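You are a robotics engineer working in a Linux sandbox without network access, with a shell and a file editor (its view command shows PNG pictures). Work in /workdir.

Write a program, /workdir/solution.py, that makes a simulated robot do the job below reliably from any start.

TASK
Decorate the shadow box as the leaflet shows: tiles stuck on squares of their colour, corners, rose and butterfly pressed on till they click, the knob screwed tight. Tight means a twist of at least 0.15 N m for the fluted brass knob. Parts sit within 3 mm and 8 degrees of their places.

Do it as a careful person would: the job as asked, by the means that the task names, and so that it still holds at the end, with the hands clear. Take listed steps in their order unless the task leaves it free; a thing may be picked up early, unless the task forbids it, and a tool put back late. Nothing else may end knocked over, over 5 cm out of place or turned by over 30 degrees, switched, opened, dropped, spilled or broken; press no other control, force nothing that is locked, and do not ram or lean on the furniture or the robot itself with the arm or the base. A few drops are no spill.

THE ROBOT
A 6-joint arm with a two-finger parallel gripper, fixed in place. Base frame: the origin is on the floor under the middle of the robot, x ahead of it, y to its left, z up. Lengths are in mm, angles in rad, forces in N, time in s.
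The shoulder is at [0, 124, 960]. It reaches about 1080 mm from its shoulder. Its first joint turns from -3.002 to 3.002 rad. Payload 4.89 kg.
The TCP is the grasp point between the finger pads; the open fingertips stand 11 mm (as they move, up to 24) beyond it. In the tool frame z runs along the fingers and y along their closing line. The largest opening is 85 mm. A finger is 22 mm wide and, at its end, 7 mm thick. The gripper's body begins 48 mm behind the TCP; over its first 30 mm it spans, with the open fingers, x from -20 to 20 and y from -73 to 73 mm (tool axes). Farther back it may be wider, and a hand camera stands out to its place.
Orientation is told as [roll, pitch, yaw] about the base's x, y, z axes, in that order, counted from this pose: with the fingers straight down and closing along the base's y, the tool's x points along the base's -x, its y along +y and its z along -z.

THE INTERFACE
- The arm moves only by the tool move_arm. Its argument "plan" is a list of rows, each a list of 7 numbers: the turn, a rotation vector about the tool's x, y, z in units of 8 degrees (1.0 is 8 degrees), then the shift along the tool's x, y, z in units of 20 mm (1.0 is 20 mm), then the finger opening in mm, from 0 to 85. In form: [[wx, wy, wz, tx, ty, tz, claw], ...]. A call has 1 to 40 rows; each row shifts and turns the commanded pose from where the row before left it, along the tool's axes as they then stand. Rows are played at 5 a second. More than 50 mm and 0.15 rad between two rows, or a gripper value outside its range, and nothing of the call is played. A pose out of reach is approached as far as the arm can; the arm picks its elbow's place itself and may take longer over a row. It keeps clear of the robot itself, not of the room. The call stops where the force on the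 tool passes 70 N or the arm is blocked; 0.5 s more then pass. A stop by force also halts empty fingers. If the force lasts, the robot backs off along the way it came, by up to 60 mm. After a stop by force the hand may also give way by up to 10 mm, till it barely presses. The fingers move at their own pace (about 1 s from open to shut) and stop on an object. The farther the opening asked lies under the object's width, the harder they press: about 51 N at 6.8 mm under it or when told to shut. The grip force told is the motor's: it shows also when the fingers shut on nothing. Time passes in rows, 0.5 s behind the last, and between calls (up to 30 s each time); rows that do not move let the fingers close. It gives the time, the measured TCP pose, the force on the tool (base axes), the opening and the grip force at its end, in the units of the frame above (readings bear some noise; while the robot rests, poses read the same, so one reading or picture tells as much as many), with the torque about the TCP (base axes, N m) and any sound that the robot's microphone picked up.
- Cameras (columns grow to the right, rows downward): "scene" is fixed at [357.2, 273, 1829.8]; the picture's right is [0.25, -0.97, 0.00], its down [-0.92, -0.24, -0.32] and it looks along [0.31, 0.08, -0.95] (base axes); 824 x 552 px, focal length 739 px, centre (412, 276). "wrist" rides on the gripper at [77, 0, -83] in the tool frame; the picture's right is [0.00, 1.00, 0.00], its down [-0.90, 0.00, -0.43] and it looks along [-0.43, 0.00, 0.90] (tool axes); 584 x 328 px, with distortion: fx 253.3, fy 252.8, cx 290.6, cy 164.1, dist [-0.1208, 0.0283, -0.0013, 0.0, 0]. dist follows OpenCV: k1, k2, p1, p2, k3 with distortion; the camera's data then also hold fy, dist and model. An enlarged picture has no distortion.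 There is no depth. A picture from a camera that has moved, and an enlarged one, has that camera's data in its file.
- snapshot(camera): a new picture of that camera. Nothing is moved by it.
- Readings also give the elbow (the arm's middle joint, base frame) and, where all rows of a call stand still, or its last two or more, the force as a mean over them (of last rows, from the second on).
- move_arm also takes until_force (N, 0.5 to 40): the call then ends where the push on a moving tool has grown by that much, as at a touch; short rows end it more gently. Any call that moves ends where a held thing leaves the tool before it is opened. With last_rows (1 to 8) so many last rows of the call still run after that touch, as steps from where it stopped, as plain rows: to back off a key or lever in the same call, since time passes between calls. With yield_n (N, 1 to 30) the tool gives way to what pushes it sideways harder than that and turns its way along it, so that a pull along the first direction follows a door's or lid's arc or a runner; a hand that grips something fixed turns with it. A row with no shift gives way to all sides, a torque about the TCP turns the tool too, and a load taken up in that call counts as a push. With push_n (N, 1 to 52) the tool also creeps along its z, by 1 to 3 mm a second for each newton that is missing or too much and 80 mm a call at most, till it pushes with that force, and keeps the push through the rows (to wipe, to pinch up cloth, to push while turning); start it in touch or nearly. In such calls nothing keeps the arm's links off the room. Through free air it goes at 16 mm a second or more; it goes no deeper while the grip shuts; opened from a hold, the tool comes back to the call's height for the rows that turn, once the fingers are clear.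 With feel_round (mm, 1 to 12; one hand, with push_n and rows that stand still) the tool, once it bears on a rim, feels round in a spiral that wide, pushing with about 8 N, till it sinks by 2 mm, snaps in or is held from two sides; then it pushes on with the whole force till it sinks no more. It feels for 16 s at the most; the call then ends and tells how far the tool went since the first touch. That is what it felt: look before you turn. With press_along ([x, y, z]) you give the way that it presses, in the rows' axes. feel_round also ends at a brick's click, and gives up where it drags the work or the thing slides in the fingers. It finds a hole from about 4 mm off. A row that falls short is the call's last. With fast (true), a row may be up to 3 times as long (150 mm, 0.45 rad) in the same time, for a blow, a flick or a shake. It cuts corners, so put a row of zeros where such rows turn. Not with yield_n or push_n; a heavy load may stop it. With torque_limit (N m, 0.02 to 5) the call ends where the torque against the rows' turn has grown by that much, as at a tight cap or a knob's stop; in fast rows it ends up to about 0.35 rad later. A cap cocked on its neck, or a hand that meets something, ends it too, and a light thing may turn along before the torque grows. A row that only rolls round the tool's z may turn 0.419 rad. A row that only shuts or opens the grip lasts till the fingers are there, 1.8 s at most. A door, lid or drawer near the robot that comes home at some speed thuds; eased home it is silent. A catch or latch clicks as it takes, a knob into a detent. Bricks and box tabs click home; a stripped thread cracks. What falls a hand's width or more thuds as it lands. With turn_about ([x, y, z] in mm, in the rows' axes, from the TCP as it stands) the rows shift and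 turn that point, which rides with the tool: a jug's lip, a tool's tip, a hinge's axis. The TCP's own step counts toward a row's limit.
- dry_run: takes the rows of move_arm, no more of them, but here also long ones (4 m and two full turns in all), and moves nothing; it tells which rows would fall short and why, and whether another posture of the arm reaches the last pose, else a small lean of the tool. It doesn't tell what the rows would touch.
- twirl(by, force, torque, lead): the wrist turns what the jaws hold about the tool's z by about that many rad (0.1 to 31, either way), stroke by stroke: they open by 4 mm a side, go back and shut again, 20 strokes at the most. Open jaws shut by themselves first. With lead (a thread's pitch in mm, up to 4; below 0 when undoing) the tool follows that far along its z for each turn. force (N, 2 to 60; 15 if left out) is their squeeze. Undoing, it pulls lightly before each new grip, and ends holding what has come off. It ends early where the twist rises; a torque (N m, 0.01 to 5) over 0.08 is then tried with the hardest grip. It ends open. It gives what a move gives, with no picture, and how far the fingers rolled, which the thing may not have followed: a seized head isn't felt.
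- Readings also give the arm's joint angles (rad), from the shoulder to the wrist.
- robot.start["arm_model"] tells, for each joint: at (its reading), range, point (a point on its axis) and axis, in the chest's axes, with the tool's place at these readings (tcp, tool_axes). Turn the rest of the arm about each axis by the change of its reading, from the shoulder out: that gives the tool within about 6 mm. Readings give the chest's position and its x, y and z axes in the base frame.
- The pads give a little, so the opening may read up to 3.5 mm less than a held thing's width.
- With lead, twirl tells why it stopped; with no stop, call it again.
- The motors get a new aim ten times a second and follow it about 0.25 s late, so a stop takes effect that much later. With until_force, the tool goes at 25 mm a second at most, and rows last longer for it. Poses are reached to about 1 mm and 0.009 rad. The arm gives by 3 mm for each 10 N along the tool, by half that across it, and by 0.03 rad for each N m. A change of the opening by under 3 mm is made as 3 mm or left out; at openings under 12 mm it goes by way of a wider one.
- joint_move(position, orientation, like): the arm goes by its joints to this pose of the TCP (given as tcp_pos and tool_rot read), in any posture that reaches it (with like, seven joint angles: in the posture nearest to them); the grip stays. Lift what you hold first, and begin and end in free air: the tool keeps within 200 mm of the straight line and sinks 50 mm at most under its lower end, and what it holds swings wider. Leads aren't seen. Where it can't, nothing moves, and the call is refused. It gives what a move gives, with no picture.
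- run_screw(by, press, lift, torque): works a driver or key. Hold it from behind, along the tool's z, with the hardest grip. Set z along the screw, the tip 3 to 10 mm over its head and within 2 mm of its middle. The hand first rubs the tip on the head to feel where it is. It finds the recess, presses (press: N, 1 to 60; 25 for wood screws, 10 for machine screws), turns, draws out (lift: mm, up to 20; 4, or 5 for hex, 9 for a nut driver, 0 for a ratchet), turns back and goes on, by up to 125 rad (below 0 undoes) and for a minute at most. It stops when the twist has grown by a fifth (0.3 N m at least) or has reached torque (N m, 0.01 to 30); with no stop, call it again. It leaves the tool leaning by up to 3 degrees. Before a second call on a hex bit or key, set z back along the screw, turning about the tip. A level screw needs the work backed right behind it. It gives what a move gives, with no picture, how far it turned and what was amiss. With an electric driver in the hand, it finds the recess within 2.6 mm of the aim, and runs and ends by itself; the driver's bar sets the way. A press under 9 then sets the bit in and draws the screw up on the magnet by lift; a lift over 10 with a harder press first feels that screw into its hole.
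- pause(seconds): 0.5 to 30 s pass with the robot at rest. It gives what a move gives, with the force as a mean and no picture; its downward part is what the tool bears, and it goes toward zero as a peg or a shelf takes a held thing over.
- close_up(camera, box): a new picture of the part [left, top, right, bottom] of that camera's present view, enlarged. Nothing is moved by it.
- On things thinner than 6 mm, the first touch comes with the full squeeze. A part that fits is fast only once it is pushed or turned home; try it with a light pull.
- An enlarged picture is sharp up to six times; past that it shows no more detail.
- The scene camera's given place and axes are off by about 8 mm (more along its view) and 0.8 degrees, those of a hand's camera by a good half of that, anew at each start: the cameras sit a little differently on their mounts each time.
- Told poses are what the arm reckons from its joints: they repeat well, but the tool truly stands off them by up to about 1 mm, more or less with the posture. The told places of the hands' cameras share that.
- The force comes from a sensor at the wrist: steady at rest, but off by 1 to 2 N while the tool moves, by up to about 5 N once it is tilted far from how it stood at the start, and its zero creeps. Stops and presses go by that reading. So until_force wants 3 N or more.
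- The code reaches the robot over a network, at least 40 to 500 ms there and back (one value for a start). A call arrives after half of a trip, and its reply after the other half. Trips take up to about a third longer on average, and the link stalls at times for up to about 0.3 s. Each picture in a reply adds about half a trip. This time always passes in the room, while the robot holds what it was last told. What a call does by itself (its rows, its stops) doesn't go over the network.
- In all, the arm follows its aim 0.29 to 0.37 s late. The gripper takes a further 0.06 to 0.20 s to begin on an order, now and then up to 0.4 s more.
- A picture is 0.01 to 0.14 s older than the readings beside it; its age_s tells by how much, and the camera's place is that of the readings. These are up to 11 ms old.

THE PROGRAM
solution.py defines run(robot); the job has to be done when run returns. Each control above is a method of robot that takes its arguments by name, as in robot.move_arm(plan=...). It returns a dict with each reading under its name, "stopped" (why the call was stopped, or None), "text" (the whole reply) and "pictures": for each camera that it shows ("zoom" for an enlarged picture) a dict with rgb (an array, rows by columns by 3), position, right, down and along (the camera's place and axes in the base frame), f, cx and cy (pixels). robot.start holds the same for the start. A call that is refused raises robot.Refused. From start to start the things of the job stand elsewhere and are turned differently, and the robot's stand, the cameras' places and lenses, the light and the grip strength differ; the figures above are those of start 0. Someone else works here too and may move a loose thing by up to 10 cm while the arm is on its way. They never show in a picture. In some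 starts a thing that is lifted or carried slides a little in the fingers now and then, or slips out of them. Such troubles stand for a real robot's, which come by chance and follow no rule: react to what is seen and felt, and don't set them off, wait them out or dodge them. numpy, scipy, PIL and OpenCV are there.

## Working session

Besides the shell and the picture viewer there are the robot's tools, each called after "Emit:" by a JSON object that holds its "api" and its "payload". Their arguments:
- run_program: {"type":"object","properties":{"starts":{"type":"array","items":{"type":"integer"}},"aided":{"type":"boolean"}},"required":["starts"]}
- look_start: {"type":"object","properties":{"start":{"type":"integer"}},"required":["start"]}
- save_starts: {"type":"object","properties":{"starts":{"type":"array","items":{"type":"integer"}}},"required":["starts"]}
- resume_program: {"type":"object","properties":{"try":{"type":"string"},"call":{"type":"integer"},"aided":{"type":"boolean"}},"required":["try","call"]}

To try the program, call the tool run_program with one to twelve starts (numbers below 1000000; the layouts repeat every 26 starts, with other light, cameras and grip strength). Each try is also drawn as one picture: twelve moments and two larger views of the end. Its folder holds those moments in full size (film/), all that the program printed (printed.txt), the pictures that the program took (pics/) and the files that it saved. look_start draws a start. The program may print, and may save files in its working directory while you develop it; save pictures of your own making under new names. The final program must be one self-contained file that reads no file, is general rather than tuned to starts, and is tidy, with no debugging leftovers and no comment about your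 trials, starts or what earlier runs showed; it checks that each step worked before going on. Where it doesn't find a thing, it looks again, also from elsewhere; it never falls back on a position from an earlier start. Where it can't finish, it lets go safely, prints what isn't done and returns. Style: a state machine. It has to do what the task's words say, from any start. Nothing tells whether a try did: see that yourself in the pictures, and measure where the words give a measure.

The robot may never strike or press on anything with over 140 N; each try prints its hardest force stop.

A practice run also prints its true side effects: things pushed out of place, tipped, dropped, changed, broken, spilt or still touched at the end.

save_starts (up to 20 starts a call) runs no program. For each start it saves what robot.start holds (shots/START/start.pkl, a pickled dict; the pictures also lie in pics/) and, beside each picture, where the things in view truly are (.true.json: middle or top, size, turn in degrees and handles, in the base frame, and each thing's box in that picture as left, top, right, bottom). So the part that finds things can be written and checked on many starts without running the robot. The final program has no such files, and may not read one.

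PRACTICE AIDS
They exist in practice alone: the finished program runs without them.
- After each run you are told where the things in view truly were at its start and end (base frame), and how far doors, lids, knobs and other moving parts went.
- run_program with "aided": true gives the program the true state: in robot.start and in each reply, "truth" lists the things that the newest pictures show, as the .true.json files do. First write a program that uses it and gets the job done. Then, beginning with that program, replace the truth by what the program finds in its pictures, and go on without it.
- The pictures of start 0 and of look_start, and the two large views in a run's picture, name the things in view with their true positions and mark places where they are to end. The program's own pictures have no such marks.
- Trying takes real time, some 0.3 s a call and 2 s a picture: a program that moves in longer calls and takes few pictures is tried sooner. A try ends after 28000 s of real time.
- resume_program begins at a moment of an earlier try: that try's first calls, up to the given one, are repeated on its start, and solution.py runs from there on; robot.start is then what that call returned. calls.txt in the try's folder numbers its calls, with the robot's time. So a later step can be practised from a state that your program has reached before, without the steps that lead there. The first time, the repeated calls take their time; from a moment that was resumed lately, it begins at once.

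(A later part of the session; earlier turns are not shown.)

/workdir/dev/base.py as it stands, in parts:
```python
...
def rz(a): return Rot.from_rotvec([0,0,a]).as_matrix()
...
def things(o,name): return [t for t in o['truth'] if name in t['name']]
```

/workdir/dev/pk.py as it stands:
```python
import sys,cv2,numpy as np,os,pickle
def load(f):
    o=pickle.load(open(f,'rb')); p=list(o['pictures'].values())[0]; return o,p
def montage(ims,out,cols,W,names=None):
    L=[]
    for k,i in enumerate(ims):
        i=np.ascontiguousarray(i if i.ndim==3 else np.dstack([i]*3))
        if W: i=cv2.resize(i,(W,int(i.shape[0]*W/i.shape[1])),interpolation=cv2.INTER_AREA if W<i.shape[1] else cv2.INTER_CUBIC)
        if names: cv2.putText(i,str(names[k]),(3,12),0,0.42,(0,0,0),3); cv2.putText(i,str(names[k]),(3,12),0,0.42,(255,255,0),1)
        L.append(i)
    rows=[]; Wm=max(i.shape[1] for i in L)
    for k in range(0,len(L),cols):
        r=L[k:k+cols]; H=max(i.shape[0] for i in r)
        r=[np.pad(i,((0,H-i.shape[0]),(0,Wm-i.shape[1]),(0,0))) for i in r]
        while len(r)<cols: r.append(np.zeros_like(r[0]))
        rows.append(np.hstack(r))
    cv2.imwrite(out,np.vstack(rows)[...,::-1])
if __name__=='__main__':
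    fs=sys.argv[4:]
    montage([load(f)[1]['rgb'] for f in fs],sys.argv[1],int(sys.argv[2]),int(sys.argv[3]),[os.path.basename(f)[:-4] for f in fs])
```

View /workdir/tmp/a.png

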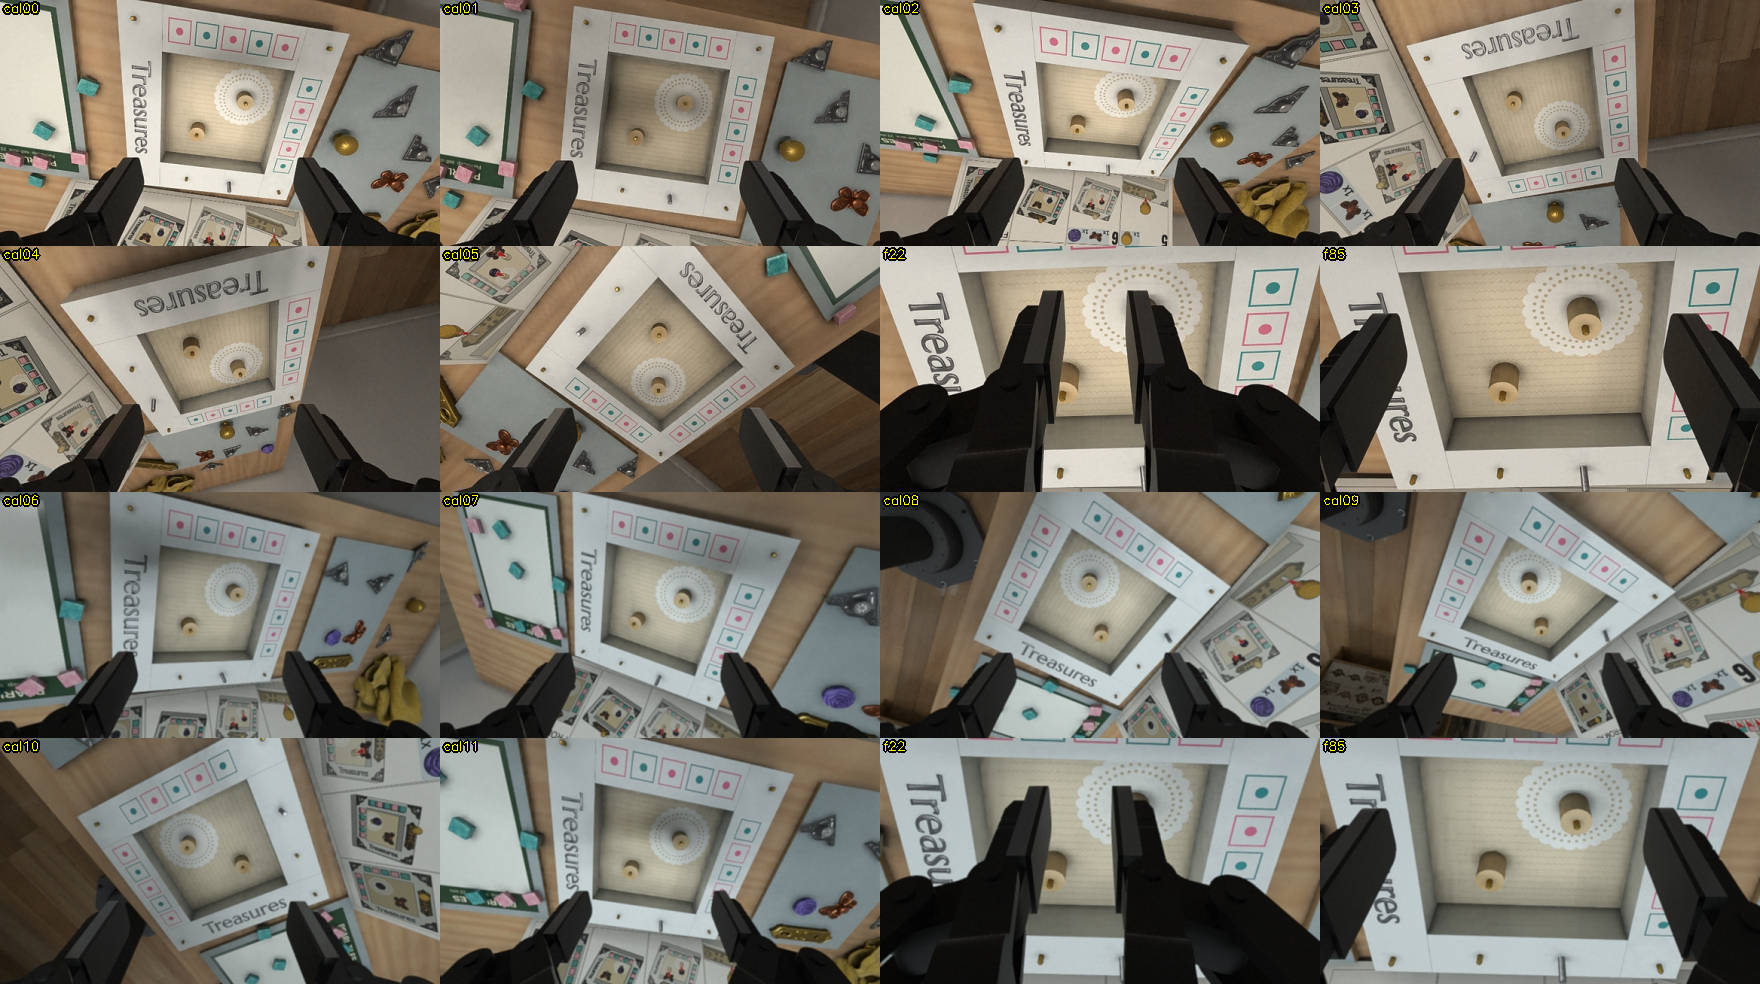

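```bash
cd /workdir; cat > dev/ba.py <<'EOF'
import sys,glob,pickle; sys.path.insert(0,'dev')
from pk import *; from base import *
from scipy.optimize import least_squares
from scipy.spatial import cKDTree
np.set_printoptions(precision=3,suppress=True,linewidth=170)
def blobs(rgb):
    f=rgb.astype(np.float32)+4; 
    s=np.log(f[...,0]/f[...,1]); bg=cv2.medianBlur(np.clip(s*100+128,0,255).astype(np.uint8),31).astype(np.float32)/100-1.28
    out=[]
    for sg in (1,-1):
        d=cv2.GaussianBlur(sg*(s-bg),(0,0),0.8)
        n,lab,st,ce=cv2.connectedComponentsWithStats((d>0.25).astype(np.uint8))
        for k in range(1,n):
            x,y,w,h,A=st[k]
            if A<8 or A>400 or A<0.5*w*h or x<3 or y<3 or x+w>581 or y+h>324: continue
            ch=f[y-3:y+h+3,x-3:x+w+3,1 if sg>0 else 0]
            m=cv2.dilate((lab[y-3:y+h+3,x-3:x+w+3]==k).astype(np.uint8),cv2.getStructuringElement(2,(5,5)))>0
            b=np.median(ch[~m]); wt=np.clip((b-ch)/(b-ch[m].min()+1e-3)-0.15,0,0.7)*m
            if wt.sum()<=0: continue
            yy,xx=np.mgrid[y-3:y+h+3,x-3:x+w+3]
            out.append([(xx*wt).sum()/wt.sum(),(yy*wt).sum()/wt.sum(),sg])
    return np.array(out)
D=np.array([[-102,k*30.,0] for k in range(-2,3)]+[[k*30.,-102,0] for k in range(-2,3)]); SG=np.array([-1,1,-1,1,-1,1,-1,1,-1,1])
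def cam(p,x):
    A=np.array([p['right'],p['down'],p['along']]); u,_,v=np.linalg.svd(A); A=u@v
    return p['position']+A.T@x[:3], Rot.from_rotvec(x[3:6]).as_matrix()@A
def proj(p,x,P,k=(0,0,0)):
    c,A=cam(p,x); q=(P-c)@A.T
    return (q[:,:2]/q[:,2:])*p['f']*(1+k[0])+[p['cx']+k[1],p['cy']+k[2]]
def calib(run,free_d=False,free_k=False,use=None,verbose=True,D=D):
    obs=[]
    for i,f in enumerate(sorted(glob.glob(run+'/cal*.pkl'))):
        if use and i not in use: continue
        o,p=load(f); b=things(o,'shadow box')[0]; c=np.array(b['centre']); c[2]=766; yaw=np.radians(b['yaw'])
        B=blobs(p['rgb']); uv=proj(p,np.zeros(6),D@rz(yaw).T+c)
        best=None
        for j in range(10):
          for bb in B[B[:,2]==SG[j]]:
            s=bb[:2]-uv[j]
            if np.linalg.norm(s)>18: continue
            d=np.linalg.norm(uv[:,None]+s-B[None,:,:2],axis=2)+99*(SG[:,None]!=B[None,:,2]); sc=np.minimum(d.min(1),5).sum()
            if best is None or sc<best[0]: best=(sc,d)
        d=best[1]; ok=d.min(1)<5; obs.append((p,np.where(ok)[0],B[d.argmin(1)[ok],:2]))
    def res(x,split=False):
        Dd=D.copy()
        if free_d: Dd[:,:2]+=x[15:].reshape(10,2)
        P=Dd@(Rot.from_rotvec(x[9:12]).as_matrix()@rz(yaw)).T+c+x[6:9]
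        r=[(proj(p,x,P[i],x[12:15]*free_k)-uv).ravel() for p,i,uv in obs]
        if split: return r
        return np.concatenate(r+[x[15:]*0.01,x[12:15]*0.001])
    s=least_squares(res,np.zeros(35),loss='soft_l1',f_scale=0.2); x=s.x
    if verbose:
        print(run,'cam t',x[:3],'in tool',CAMR.T@x[:3],'r',np.degrees(x[3:6]),'box',c+x[6:9],np.degrees(x[9:12]),'k',x[12:15]*[100,1,1])
        print(' n',[len(o[1]) for o in obs],'rms',np.array([np.sqrt(np.mean(r**2)) for r in res(x,True)]))
        if free_d: print((D[:,:2]+x[15:].reshape(10,2)).T)
    return x[:6],c+x[6:9],Rot.from_rotvec(x[9:12]).as_matrix()@rz(yaw)
if __name__=='__main__':
    for run in sys.argv[1:]:
        o,p=load(run+'/cal00.pkl'); print(o['R'].T@(p['position']-o['p']),np.array([p['right'],p['down'],p['along']])@o['R'])
        calib(run,True); calib(run,True,True)
EOF
python3 dev/ba.py runs/007_start28 runs/007_start26; python3 - <<'EOF'
import sys,glob; sys.path.insert(0,'/workdir/dev')
from pk import *
for run in ('28','26'):
    L=[load(f) for f in glob.glob(f'/workdir/runs/007_start{run}/*.pkl')]
    a=np.array([o['R'].T@(p['position']-o['p']) for o,p in L]); print(a.mean(0),a.std(0)); print(np.mean([np.array([p['right'],p['down'],p['along']])@o['R'] for o,p in L],0))
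EOF
```

```text
[ 76.283  -0.692 -82.396] [[-0.001  1.     0.002]
 [-0.903 -0.    -0.43 ]
 [-0.43  -0.002  0.903]]
runs/007_start28 cam t [1.887 1.134 5.283] in tool [-3.295  1.887  4.282] r [ 0.325  0.223 -0.116] box [563.111 370.211 765.385] [-0.03   0.054 -0.578] k [-0.  0.  0.]
 n [8, 9, 8, 9, 10, 10, 8, 6, 7, 5, 9, 5, 10] rms [0.118 0.163 0.175 0.057 0.163 0.085 0.071 0.335 0.104 0.124 0.102 0.152 0.118]
[[-102.61  -102.6   -102.633 -102.612 -102.655  -59.525  -29.449    0.6     30.725   60.765]
 [ -59.523  -29.481    0.603   30.689   60.812 -102.609 -102.576 -102.609 -102.665 -102.638]]
runs/007_start28 cam t [1.517 0.382 5.355] in tool [-2.647  1.517  4.671] r [ 0.262  0.231 -0.048] box [563.031 370.205 765.567] [-0.047 -0.064 -0.513] k [-0.052 -0.451 -1.102]
 n [8, 9, 8, 9, 10, 10, 8, 6, 7, 5, 9, 5, 10] rms [0.129 0.138 0.141 0.05  0.101 0.054 0.109 0.349 0.062 0.102 0.072 0.168 0.05 ]
[[-102.665 -102.654 -102.659 -102.644 -102.638  -59.559  -29.454    0.623   30.776   60.866]
 [ -59.515  -29.447    0.641   30.735   60.803 -102.648 -102.613 -102.644 -102.669 -102.649]]
[ 76.489  -1.118 -82.451] [[ 0.     1.    -0.001]
 [-0.903 -0.    -0.43 ]
 [-0.43   0.001  0.903]]
runs/007_start26 cam t [6.44  0.953 1.015] in tool [-1.297  6.44   0.507] r [-0.13  -0.135 -0.122] box [672.479 339.212 765.403] [ 0.011  0.037 -0.312] k [ 0. -0. -0.]
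 n [10, 10, 9, 10, 5, 10, 10, 10, 10, 10, 10, 8, 10] rms [0.198 0.099 0.06  0.088 0.125 0.094 0.1   0.396 0.256 0.11  0.119 0.126 0.052]
[[-102.425 -102.451 -102.397 -102.493 -102.406  -59.5    -29.539    0.434   30.401   60.377]
 [ -59.469  -29.54     0.43    30.389   60.343 -102.427 -102.421 -102.422 -102.434 -102.44 ]]
runs/007_start26 cam t [6.379 0.769 1.004] in tool [-1.126  6.379  0.576] r [-0.147 -0.136 -0.097] box [672.476 339.203 765.384] [ 0.007  0.029 -0.289] k [ 0.041 -0.061 -0.264]
 n [10, 10, 9, 10, 5, 10, 10, 10, 10, 10, 10, 8, 10] rms [0.199 0.102 0.062 0.087 0.108 0.101 0.085 0.395 0.256 0.102 0.103 0.13  0.07 ]
[[-102.42  -102.443 -102.39  -102.487 -102.396  -59.501  -29.542    0.428   30.391   60.366]
 [ -59.463  -29.536    0.43    30.381   60.321 -102.42  -102.414 -102.413 -102.428 -102.437]]
[ 76.58228335  -0.50922963 -82.50858562] [0.56247732 0.45461875 0.24058093]
[[-9.84369546e-04  9.99993110e-01  1.33237635e-03]
 [-9.02828946e-01 -3.03768865e-04 -4.30019909e-01]
 [-4.30003362e-01 -1.62530878e-03  9.02826160e-01]]
[ 76.79322372  -0.6027263  -82.54726518] [0.63780826 0.44339765 0.17843824]
[[ 2.20520164e-04  1.00000008e+00 -8.59123573e-04]
 [-9.02763600e-01 -1.61704226e-04 -4.30162809e-01]
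 [-4.30145300e-01  8.53503247e-04  9.02761745e-01]]
```

```bash
cd /workdir; sed -i 's/-102,k\*30.,0/-103,k*30.,0/; s/k\*30.,-102,0/k*30.,-103,0/' dev/ba.py; python3 - <<'EOF'
import sys,glob; sys.path.insert(0,'/workdir/dev')
from ba import *
for run in ('runs/007_start28','runs/007_start26','runs/005_start0'):
    L=[load(f) for f in sorted(glob.glob(f'{run}/*.pkl'))]
    A=np.vstack([np.hstack([o['R'],np.eye(3)]) for o,p in L]); b=np.concatenate([p['position']-o['p'] for o,p in L])
    x=np.linalg.lstsq(A,b,rcond=None)[0]; print(x,(A@x-b).reshape(-1,3).std(0))
    if '007' in run:
        for o,p in L[:30:2]: print(o['p'],p['position']-o['p']-o['R']@[76.6,0,-82.5])
        calib(run); calib(run,use=[0,2,5,10]);calib(run,use=[0,1,2,3,8]); calib(run,use=[0,3,5,8,10,11,12])
EOF
```

```text
[ 76.855   0.017 -82.797   0.514  -0.774  -0.249] [0.165 0.174 0.181]
[428.1 506.2 873.8] [ 0.606 -0.619  0.229]
[427.8 438.6 874.3] [ 0.321 -0.874 -0.028]
[420.5 256.4 875.6] [ 0.194 -0.712 -0.153]
[655.  300.3 875.1] [ 0.48  -0.671  0.046]
[654.2 232.7 874.7] [ 0.292 -0.935 -0.093]
[625.6 482.5 872.8] [ 0.026 -0.691  0.159]
[520.3 362.2 932.3] [ 0.44  -0.621 -0.106]
[465.5 351.4 907.1] [ 0.221 -0.919 -0.032]
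[579.8 275.3 908.8] [ 0.647 -1.203  0.111]
[529.8 312.9 925.3] [ 0.593 -0.964  0.036]
[539.8 406.8 933. ] [ 0.301 -0.38   0.   ]
[584.9 416.8 950.9] [ 0.52  -0.355  0.008]
[ 469.   352.  1040.5] [ 0.028 -0.403  0.247]
[464.  369.3 862.6] [ 0.125 -0.93  -0.35 ]
[626.6 336.1 875.5] [ 0.129 -0.8    0.154]
runs/007_start28 cam t [1.892 1.028 5.816] in tool [-3.428  1.892  4.809] r [ 0.345  0.229 -0.171] box [563.707 369.607 765.508] [-0.055 -0.029 -0.65 ] k [0. 0. 0.]
 n [10, 10, 9, 10, 10, 10, 10, 10, 10, 9, 10, 8, 10] rms [0.129 0.161 0.165 0.06  0.166 0.09  0.1   0.347 0.086 0.102 0.084 0.191 0.122]
runs/007_start28 cam t [0.198 0.4   6.145] in tool [-3.003  0.198  5.377] r [ 0.428 -0.11   0.438] box [563.749 369.578 765.319] [-0.137 -0.089  0.035] k [0. 0. 0.]
 n [10, 9, 10, 10] rms [0.056 0.038 0.087 0.062]
runs/007_start28 cam t [0.999 0.672 5.606] in tool [-3.017  0.999  4.773] r [0.432 0.037 0.153] box [563.647 369.652 765.774] [-0.005 -0.08  -0.275] k [0. 0. 0.]
 n [10, 10, 9, 10, 10] rms [0.126 0.053 0.054 0.078 0.068]
runs/007_start28 cam t [2.174 0.636 6.805] in tool [-3.5    2.174  5.871] r [ 0.323  0.281 -0.235] box [563.734 369.584 764.455] [-0.084 -0.053 -0.73 ] k [0. 0. 0.]
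 n [10, 10, 10, 10, 10, 8, 10] rms [0.126 0.085 0.098 0.1   0.074 0.103 0.059]
[ 76.866   0.029 -83.145   0.275  -0.945  -0.585] [0.168 0.18  0.159]
[547.2 484.7 874.4] [ 0.137 -0.554  0.413]
[547.3 416.9 875.2] [ 0.295 -1.227 -0.285]
[520.3 235.2 876. ] [-0.077 -0.824  0.229]
[754.5 260.  875.5] [ 0.208 -0.669  0.097]
[755.1 192.2 875.8] [-0.315 -1.241 -0.084]
[745.1 442.2 874.7] [-0.379 -0.636 -0.269]
[629.7 332.  933.6] [ 0.282 -1.088 -0.046]
[574.7 323.6 907.8] [ 0.032 -0.81  -0.033]
[685.9 243.1 909.8] [ 0.322 -1.519  0.083]
[637.3 283.  925.3] [ 0.174 -1.127 -0.019]
[651.  376.2 933.4] [ 0.263 -0.449  0.053]
[696.8 385.5 951.4] [ 0.291 -0.707 -0.046]
[ 578.3  325.2 1042.3] [-0.03  -1.127  0.071]
[573.1 338.4 863.2] [-0.154 -0.631  0.132]
[732.8 295.2 876.9] [ 0.029 -0.883 -0.046]
runs/007_start26 cam t [6.397 0.992 0.665] in tool [-1.181  6.397  0.175] r [-0.138 -0.144 -0.105] box [672.903 338.757 765.389] [ 0.011  0.053 -0.292] k [0. 0. 0.]
 n [10, 10, 9, 10, 5, 10, 10, 10, 10, 10, 10, 8, 10] rms [0.197 0.101 0.061 0.086 0.124 0.092 0.097 0.411 0.254 0.109 0.127 0.139 0.053]
runs/007_start26 cam t [6.263 0.537 0.785] in tool [-0.822  6.263  0.478] r [-0.091 -0.18  -0.076] box [672.826 338.746 765.029] [ 0.027  0.058 -0.262] k [0. 0. 0.]
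 n [10, 9, 10, 10] rms [0.142 0.076 0.095 0.096]
runs/007_start26 cam t [6.018 1.455 0.891] in tool [-1.697  6.018  0.179] r [-0.23  -0.224  0.097] box [673.061 338.853 765.201] [-0.068  0.159 -0.077] k [0. 0. 0.]
 n [10, 10, 9, 10, 10] rms [0.216 0.046 0.052 0.12  0.135]
runs/007_start26 cam t [ 6.455  4.35  -6.128] in tool [-1.293  6.455 -7.403] r [-0.166 -0.14  -0.021] box [672.866 338.761 772.855] [-0.019  0.044 -0.213] k [0. 0. 0.]
 n [10, 10, 10, 10, 10, 8, 10] rms [0.177 0.094 0.1   0.266 0.113 0.104 0.054]
[ 76.901   3.105 -83.041   0.785  -2.511  -0.458] [0.158 0.187 0.153]
```

```bash
cd /workdir; cat > dev/boxm.py <<'EOF'
import sys,glob; sys.path.insert(0,'/workdir/dev')
from ba import *
def ortho(p,x,c,R,cx,cy,z,hw,hh,s):
    gx,gy=np.meshgrid(cx+np.arange(-hw*s,hw*s+1)/s,cy-np.arange(-hh*s,hh*s+1)/s)
    P=np.stack([gx,gy,np.full_like(gx,z)],-1).reshape(-1,3)@R.T+c
    uv=proj(p,x,P).reshape(*gx.shape,2).astype(np.float32)
    return cv2.remap(p['rgb'],uv[...,0],uv[...,1],cv2.INTER_CUBIC)
def ring(x,y,z,r,n=60): t=np.linspace(0,2*np.pi,n); return np.c_[x+r*np.cos(t),y+r*np.sin(t),np.full(n,z)]
if __name__=='__main__':
    run='runs/007_start28'
    x,c,R=calib(run)
    o,p=load(run+'/cal01.pkl'); im=ortho(p,x,c,R,0,0,0,140,140,5)
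    for k in range(-130,131,10):
        for j in range(-130,131,10): cv2.circle(im,(700+5*k,700-5*j),2 if k%50==0 and j%50==0 else 1,(255,0,0),-1)
    cv2.imwrite('tmp/a.png',im[...,::-1])
EOF
python3 dev/boxm.py;  python3 dev/pk.py tmp/b.png 3 584 runs/007_start28/{stud,pin,post,post2,c0}_?.pkl
```

```text
runs/007_start28 cam t [1.892 1.028 5.816] in tool [-3.428  1.892  4.809] r [ 0.345  0.229 -0.171] box [563.707 369.607 765.508] [-0.055 -0.029 -0.65 ] k [0. 0. 0.]
 n [10, 10, 9, 10, 10, 10, 10, 10, 10, 9, 10, 8, 10] rms [0.129 0.161 0.165 0.06  0.166 0.09  0.1   0.347 0.086 0.102 0.084 0.191 0.122]
```

View /workdir/tmp/a.png

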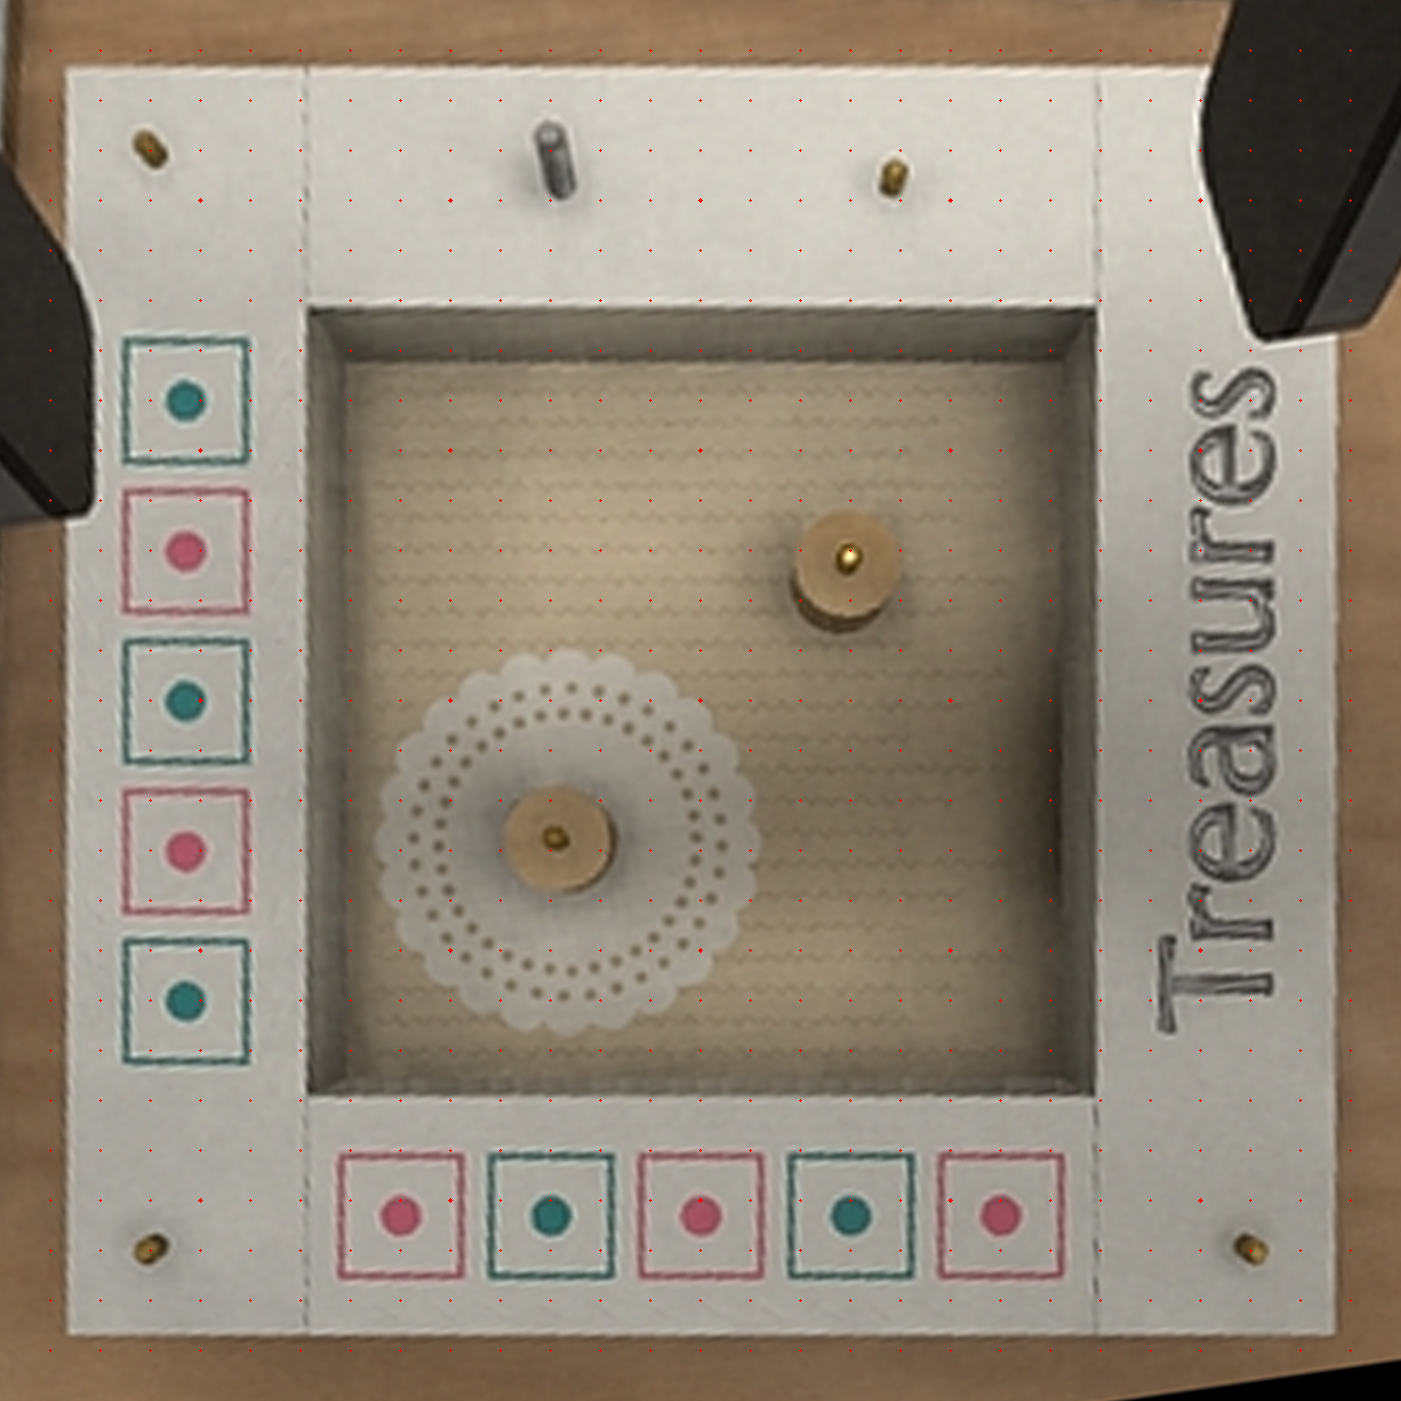

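```bash
cd /workdir; mkdir -p src; cat > src/10_geometry.py <<'EOF'
import cv2
import numpy as np
from scipy import ndimage
from scipy.optimize import least_squares
from scipy.spatial import cKDTree
from scipy.spatial.transform import Rotation

UP = np.array([0.0, 0.0, 1.0])


class Setback(Exception):
    """A step did not work out; the state machine decides what to do next."""


# ---------------------------------------------------------------- geometry

def unit(v):
    v = np.asarray(v, float)
    return v / np.maximum(np.linalg.norm(v, axis=-1, keepdims=True), 1e-12)


def wrap(angle, period=2 * np.pi):
    return (angle + period / 2) % period - period / 2


def heading(angle):
    return np.array([np.cos(angle), np.sin(angle), 0.0])


def rotation(vector):
    return cv2.Rodrigues(np.asarray(vector, float))[0]


def rotation_vector(matrix):
    return Rotation.from_matrix(matrix).as_rotvec()


def angle_between(a, b):
    return float(np.arccos(np.clip(unit(a) @ unit(b), -1, 1)))


def swing(a, b):
    """The smallest rotation that takes direction a to direction b."""
    return rotation(unit(np.cross(a, b)) * angle_between(a, b))


def frame(origin=(0, 0, 0), axes=None, yaw=0.0):
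    pose = np.eye(4)
    pose[:3, :3] = rotation(UP * yaw) if axes is None else axes
    pose[:3, 3] = origin
    return pose


def inverse(pose):
    return frame(-pose[:3, :3].T @ pose[:3, 3], pose[:3, :3].T)


def apply(pose, points):
    return np.asarray(points, float) @ pose[:3, :3].T + pose[:3, 3]


def shifted(pose, offset):
    return frame(pose[:3, 3] + offset, pose[:3, :3])


def nudged(pose, step):
    """The pose shifted by step[:3] and turned about its origin by step[3:]."""
    return frame(pose[:3, 3] + step[:3], rotation(step[3:]) @ pose[:3, :3])


def difference(pose, other):
    """The step that nudges other onto pose."""
    return np.r_[pose[:3, 3] - other[:3, 3], rotation_vector(pose[:3, :3] @ other[:3, :3].T)]


def yaw_of(pose):
    return float(np.arctan2(pose[1, 0], pose[0, 0]))


def tilt_of(pose):
    return angle_between(pose[:3, 2], UP)


def grid(*axes):
    return np.stack(np.meshgrid(*axes, indexing="ij"), -1).reshape(-1, len(axes)).astype(float)


EOF
cat > src/30_arm.py <<'EOF'
# ---------------------------------------------------------------- the arm

TIP = 24.0
ROW_TURN = np.radians(8)
ROW_SHIFT = 20.0
MAX_ROWS = 40
MOUNT = frame((76.9, 0, -83), np.array([[0, -0.9028, -0.4301], [1, 0, 0], [0, -0.4301, 0.9028]]))


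def tip_length(opening):
    """How far the fingertips stand beyond the TCP."""
    return float(np.interp(opening, [0, 13, 22, 28, 34, 45, 60, 85],
                           [23.8, 24.2, 24.1, 23.8, 23.3, 22.0, 19.1, 10.9]))


class Kinematics:
    """Closed-form posture of the arm, elbow up, from the robot's own arm model."""

    def __init__(self, start):
        model = start["arm_model"]
        points = np.array(model["point"]) + start["chest position"]
        tcp = np.array(model["tcp"]) + start["chest position"]
        side, link, along = (np.array(model["axis"][k]) for k in (1, 5, 6))
        self.base = points[0]
        self.offset = (points[5] - points[0]) @ side
        self.wrist_width = (points[5] - points[4]) @ side
        self.upper, self.fore = (np.linalg.norm(np.cross(points[k + 1] - points[k], side))
                                 for k in (2, 3))
        self.wrist_link = abs((points[6] - points[5]) @ link)
        self.hand = (tcp - points[5]) @ along
        self.max_roll = model["range"][6][1] - 0.06

    def outward(self, point):
        return unit((np.asarray(point) - self.base) * [1, 1, 0])

    def _wrist(self, tcp, along):
        centre = tcp - self.hand * along
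        x, y = centre[:2] - self.base[:2]
        swivel = np.arctan2(y, x) - np.arcsin(min(1.0, self.offset / np.hypot(x, y)))
        side = heading(swivel + np.pi / 2)
        return centre, side, unit(np.cross(along, side))

    def roll(self, pose):
        """The angle of the last joint: 0 with the camera on the robot's side."""
        link = self._wrist(pose[:3, 3], pose[:3, 2])[2]
        return float(np.arctan2(link @ pose[:3, 1], -link @ pose[:3, 0]))

    def pose(self, tcp, along, roll):
        x = rotation(along * roll) @ -self._wrist(tcp, along)[2]
        return frame(tcp, np.column_stack([x, np.cross(along, x), along]))

    def _forearm_end(self, pose):
        centre, side, link = self._wrist(pose[:3, 3], pose[:3, 2])
        knee = centre - self.wrist_link * link
        return centre, knee, side, knee - self.offset * side - self.base

    def slack(self, pose):
        """How much farther the arm could stretch."""
        return self.upper + self.fore - np.linalg.norm(self._forearm_end(pose)[3])

    def reaches(self, pose, margin=4.0):
        _, _, side, span = self._forearm_end(pose)
        return (self.slack(pose) >= margin and span @ np.cross(side, UP) > 150
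                and abs(side @ pose[:3, 2]) < 0.9 and abs(self.roll(pose)) <= self.max_roll)

    def links(self, pose):
        """Points along the wrist and the near half of the forearm."""
        centre, knee, side, span = self._forearm_end(pose)
        end = knee - self.wrist_width * side
        return np.array([centre, centre - 70 * -pose[:3, 2], knee, (knee + end) / 2, end,
                         end - 30 * side, end - 100 * unit(span), end - 200 * unit(span)])

    def between(self, start, end, step, turn=0.14, roll_step=0.14):
        """Poses that lead the fingertips straight from start to end within the joints' ranges."""
        tips = [apply(pose, (0, 0, TIP)) for pose in (start, end)]
        rolls = [self.roll(start), self.roll(end)]

        def at(share):
            along = unit(start[:3, 2] * (1 - share) + end[:3, 2] * share)
            tip = tips[0] * (1 - share) + tips[1] * share
            return self.pose(tip - TIP * along, along, rolls[0] * (1 - share) + rolls[1] * share)

        probes = [at(share) for share in np.linspace(0, 1, 7)]
        steps = np.array([difference(b, a) for a, b in zip(probes, probes[1:])])
        count = 6 * max(np.linalg.norm(steps[:, :3], axis=1).max() / step,
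                        np.linalg.norm(steps[:, 3:], axis=1).max() / turn)
        count = max(1, int(np.ceil(count)))
        return [at((k + 1) / count) for k in range(count)]


class Arm:
    """Moves the tool to poses in the base frame and keeps the latest readings."""

    def __init__(self, robot):
        self.robot = robot
        self.kinematics = Kinematics(robot.start)
        self.bias = np.zeros(3)
        self.bias_samples = 0
        self.heard = ""
        self.read(robot.start)
        self.aim = self.pose
        self.claw = min(85.0, self.width)

    def read(self, reply):
        self.reply = reply
        self.width = reply["grip_width"]
        self.force = np.array(reply.get("mean force", reply["ft_force"]))
        self.heard += reply["text"].lower()
        return reply

    @property
    def pose(self):
        axes = Rotation.from_euler("xyz", self.reply["tool_rot"]).as_matrix() @ np.diag([-1, 1, -1])
        return frame(self.bias + self.reply["tcp_pos"], axes)

    def agree_with(self, pose):
        """Brings the TCP readings into line with the pose that the hand camera's data give."""
        self.bias_samples = min(self.bias_samples + 1, 12)
        change = (pose[:3, 3] - self.pose[:3, 3]) / self.bias_samples
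        self.bias = self.bias + change
        self.aim = shifted(self.aim, change)

    def play(self, poses, **options):
        """Plays one row for each pose; tells why the arm stopped early, if it did."""
        for first in range(0, len(poses), MAX_ROWS):
            chain = [self.aim] + poses[first:first + MAX_ROWS]
            steps = [inverse(a) @ b for a, b in zip(chain, chain[1:])]
            rows = [np.r_[rotation_vector(s[:3, :3]) / ROW_TURN, s[:3, 3] / ROW_SHIFT, self.claw]
                    for s in steps]
            stopped = self.read(self.robot.move_arm(plan=np.round(rows, 6).tolist(), **options))["stopped"]
            self.aim = chain[-1]
            if stopped or "push_n" in options:
                self.aim = self.pose
                return stopped
        return None

    def move(self, *waypoints, step=42.0):
        """Goes through free air and comes to rest at the last waypoint."""
        poses = []
        for start, end in zip((self.aim,) + waypoints, waypoints):
            poses += self.kinematics.between(start, end, step)
        stopped = self.play(poses + [poses[-1]] * 2)
        error = difference(self.pose, self.aim)
        if stopped or np.linalg.norm(error[:3]) > 8 or np.linalg.norm(error[3:]) > 0.06:
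            self.aim = self.pose
            raise Setback(f"the arm did not get there ({stopped or 'it fell short'})")
        self.aim = nudged(self.aim, error * 0.5)

    def rest(self, rows=2, **options):
        return self.play([self.aim] * rows, **options)

    def grip(self, opening):
        self.claw = float(np.clip(opening, 0, 85))
        self.rest()


EOF
cat > src/40_pictures.py <<'EOF'
# ---------------------------------------------------------------- pictures

class Picture:
    """A picture without distortion, and the pose of the camera that took it."""

    def __init__(self, data, correction=np.eye(4), white=(1, 1, 1)):
        u, _, v = np.linalg.svd(np.column_stack([data["right"], data["down"], data["along"]]))
        self.told = frame(data["position"], u @ v)
        self.pose = self.told @ correction
        self.f = data["f"]
        self.centre = np.array([data["cx"], data["cy"]])
        self.rgb = np.asarray(data["rgb"], np.float32) / np.float32(white)

    @property
    def tool(self):
        return self.told @ inverse(MOUNT)

    def project(self, points):
        local = apply(inverse(self.pose), points)
        return self.f * local[..., :2] / np.maximum(local[..., 2:], 1.0) + self.centre

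    def rays(self, pixels):
        flat = (np.asarray(pixels, float) - self.centre) / self.f
        return unit(np.concatenate([flat, np.ones_like(flat[..., :1])], -1)) @ self.pose[:3, :3].T

    def at_height(self, pixels, height):
        rays = self.rays(pixels)
        return self.pose[:3, 3] + rays * (height - self.pose[2, 3]) / rays[..., 2:]

    def scale_at(self, point):
        """Pixels for each millimetre."""
        return self.f / apply(inverse(self.pose), point)[2]

    def shows(self, pixels, margin=0):
        size = np.array(self.rgb.shape[1::-1])
        return np.all((pixels >= margin) & (pixels <= size - 1 - margin), axis=-1)

    def plan_view(self, plane, half, cell):
        """The picture laid on a plane (rows along its x), and where it is valid."""
        ticks = np.arange(-half, half + cell / 2, cell)
        pixels = self.project(apply(plane, grid(ticks, ticks, [0]))).reshape(len(ticks), -1, 2)
        return sample(self.rgb, pixels), self.shows(pixels)


def sample(image, pixels):
    pixels = np.clip(pixels, -9999, 9999).astype(np.float32)
    return cv2.remap(image, pixels[..., 0], pixels[..., 1], cv2.INTER_LINEAR,
                     borderMode=cv2.BORDER_REPLICATE)


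class HandCamera:
    def __init__(self, robot, arm):
        self.robot = robot
        self.arm = arm
        self.lens = robot.start["pictures"]["wrist"]
        self.correction = np.eye(4)
        self.white = np.ones(3)

    def look(self, point, radius):
        """An enlarged picture that holds a ball of this radius round the point."""
        lens = self.lens
        size = np.array(lens["rgb"].shape[1::-1], float)
        local = apply(inverse(self.arm.pose @ MOUNT @ self.correction), point)
        flat = local[:2] / local[2]
        r2 = flat @ flat
        middle = [lens["cx"], lens["cy"]] + lens["f"] * flat * (
            1 + lens["dist"][0] * r2 + lens["dist"][1] * r2 * r2)
        half = size / size[1] * np.clip(lens["f"] * radius / local[2], size[1] / 12, size[1] / 2)
        middle = np.clip(middle, half, size - half)
        box = np.clip(np.r_[middle - half, middle + half], 0, np.r_[size, size])
        reply = self.robot.close_up(camera="wrist", box=box.tolist())
        picture = Picture(reply["pictures"]["zoom"], self.correction, self.white)
        self.arm.agree_with(picture.tool)
        return picture


EOF
cat src/10* src/30* src/40* > solution.py; cat >> solution.py <<'EOF'
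import pickle
def run(robot):
    arm=Arm(robot); cam=HandCamera(robot,arm); K=arm.kinematics
    c=np.array([t for t in robot.start['truth'] if 'gessoed' in t['name']][0]['centre']); c[2]=766
    out=K.outward(c); side=np.cross(UP,out)
    pics={}
    def view(name,P,dist,roll,lean,radius,off=(0,0)):
        for extra in np.arange(0,0.8,0.05):
            o=K.outward(P); along=unit(-UP+o*np.tan(lean[0]+extra)+np.cross(UP,o)*np.tan(lean[1]))
            T=K.pose(P+UP*200,along,roll)
            ray=unit([off[0],off[1],1])*dist
            T=shifted(T,P-apply(T@MOUNT,ray))
            if K.reaches(T): break
        arm.move(T); p=cam.look(P,radius); pics[name]=dict(position=p.told[:3,3],right=p.told[:3,0],down=p.told[:3,1],along=p.told[:3,2],f=p.f,cx=p.centre[0],cy=p.centre[1],rgb=p.rgb.astype(np.uint8))
    view('wide',c,480,0,(-0.15,0),400,(0,-0.2))
    for i,(roll,lean,d,off) in enumerate([(0,(0,0),300,(0.35,-0.2)),(0,(0.4,0),290,(-0.3,-0.2)),(-1.5,(0,0.3),290,(0,-0.2)),(0,(-0.3,0),330,(0,-0.2)),(1.5,(0,-0.3),290,(0,-0.2)),(2.7,(0.2,0),290,(0,-0.2))]):
        view(f'cal{i}',c,d,roll,lean,135,off)
    T=[t for t in robot.start['truth']]
    m=np.mean([t['centre'] for t in T if 'pearl' in t['name']],0); d=unit((m-c)*[1,1,0])
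    view('right',c+d*280-UP*30,480,0,(-0.1,0),210,(0,-0.2))
    view('left',c-d*310-UP*30,480,0,(-0.1,0),220,(0,-0.2))
    pickle.dump(dict(pics=pics,start=robot.start),open('data.pkl','wb'))
EOF
```

```text
(no output)
```

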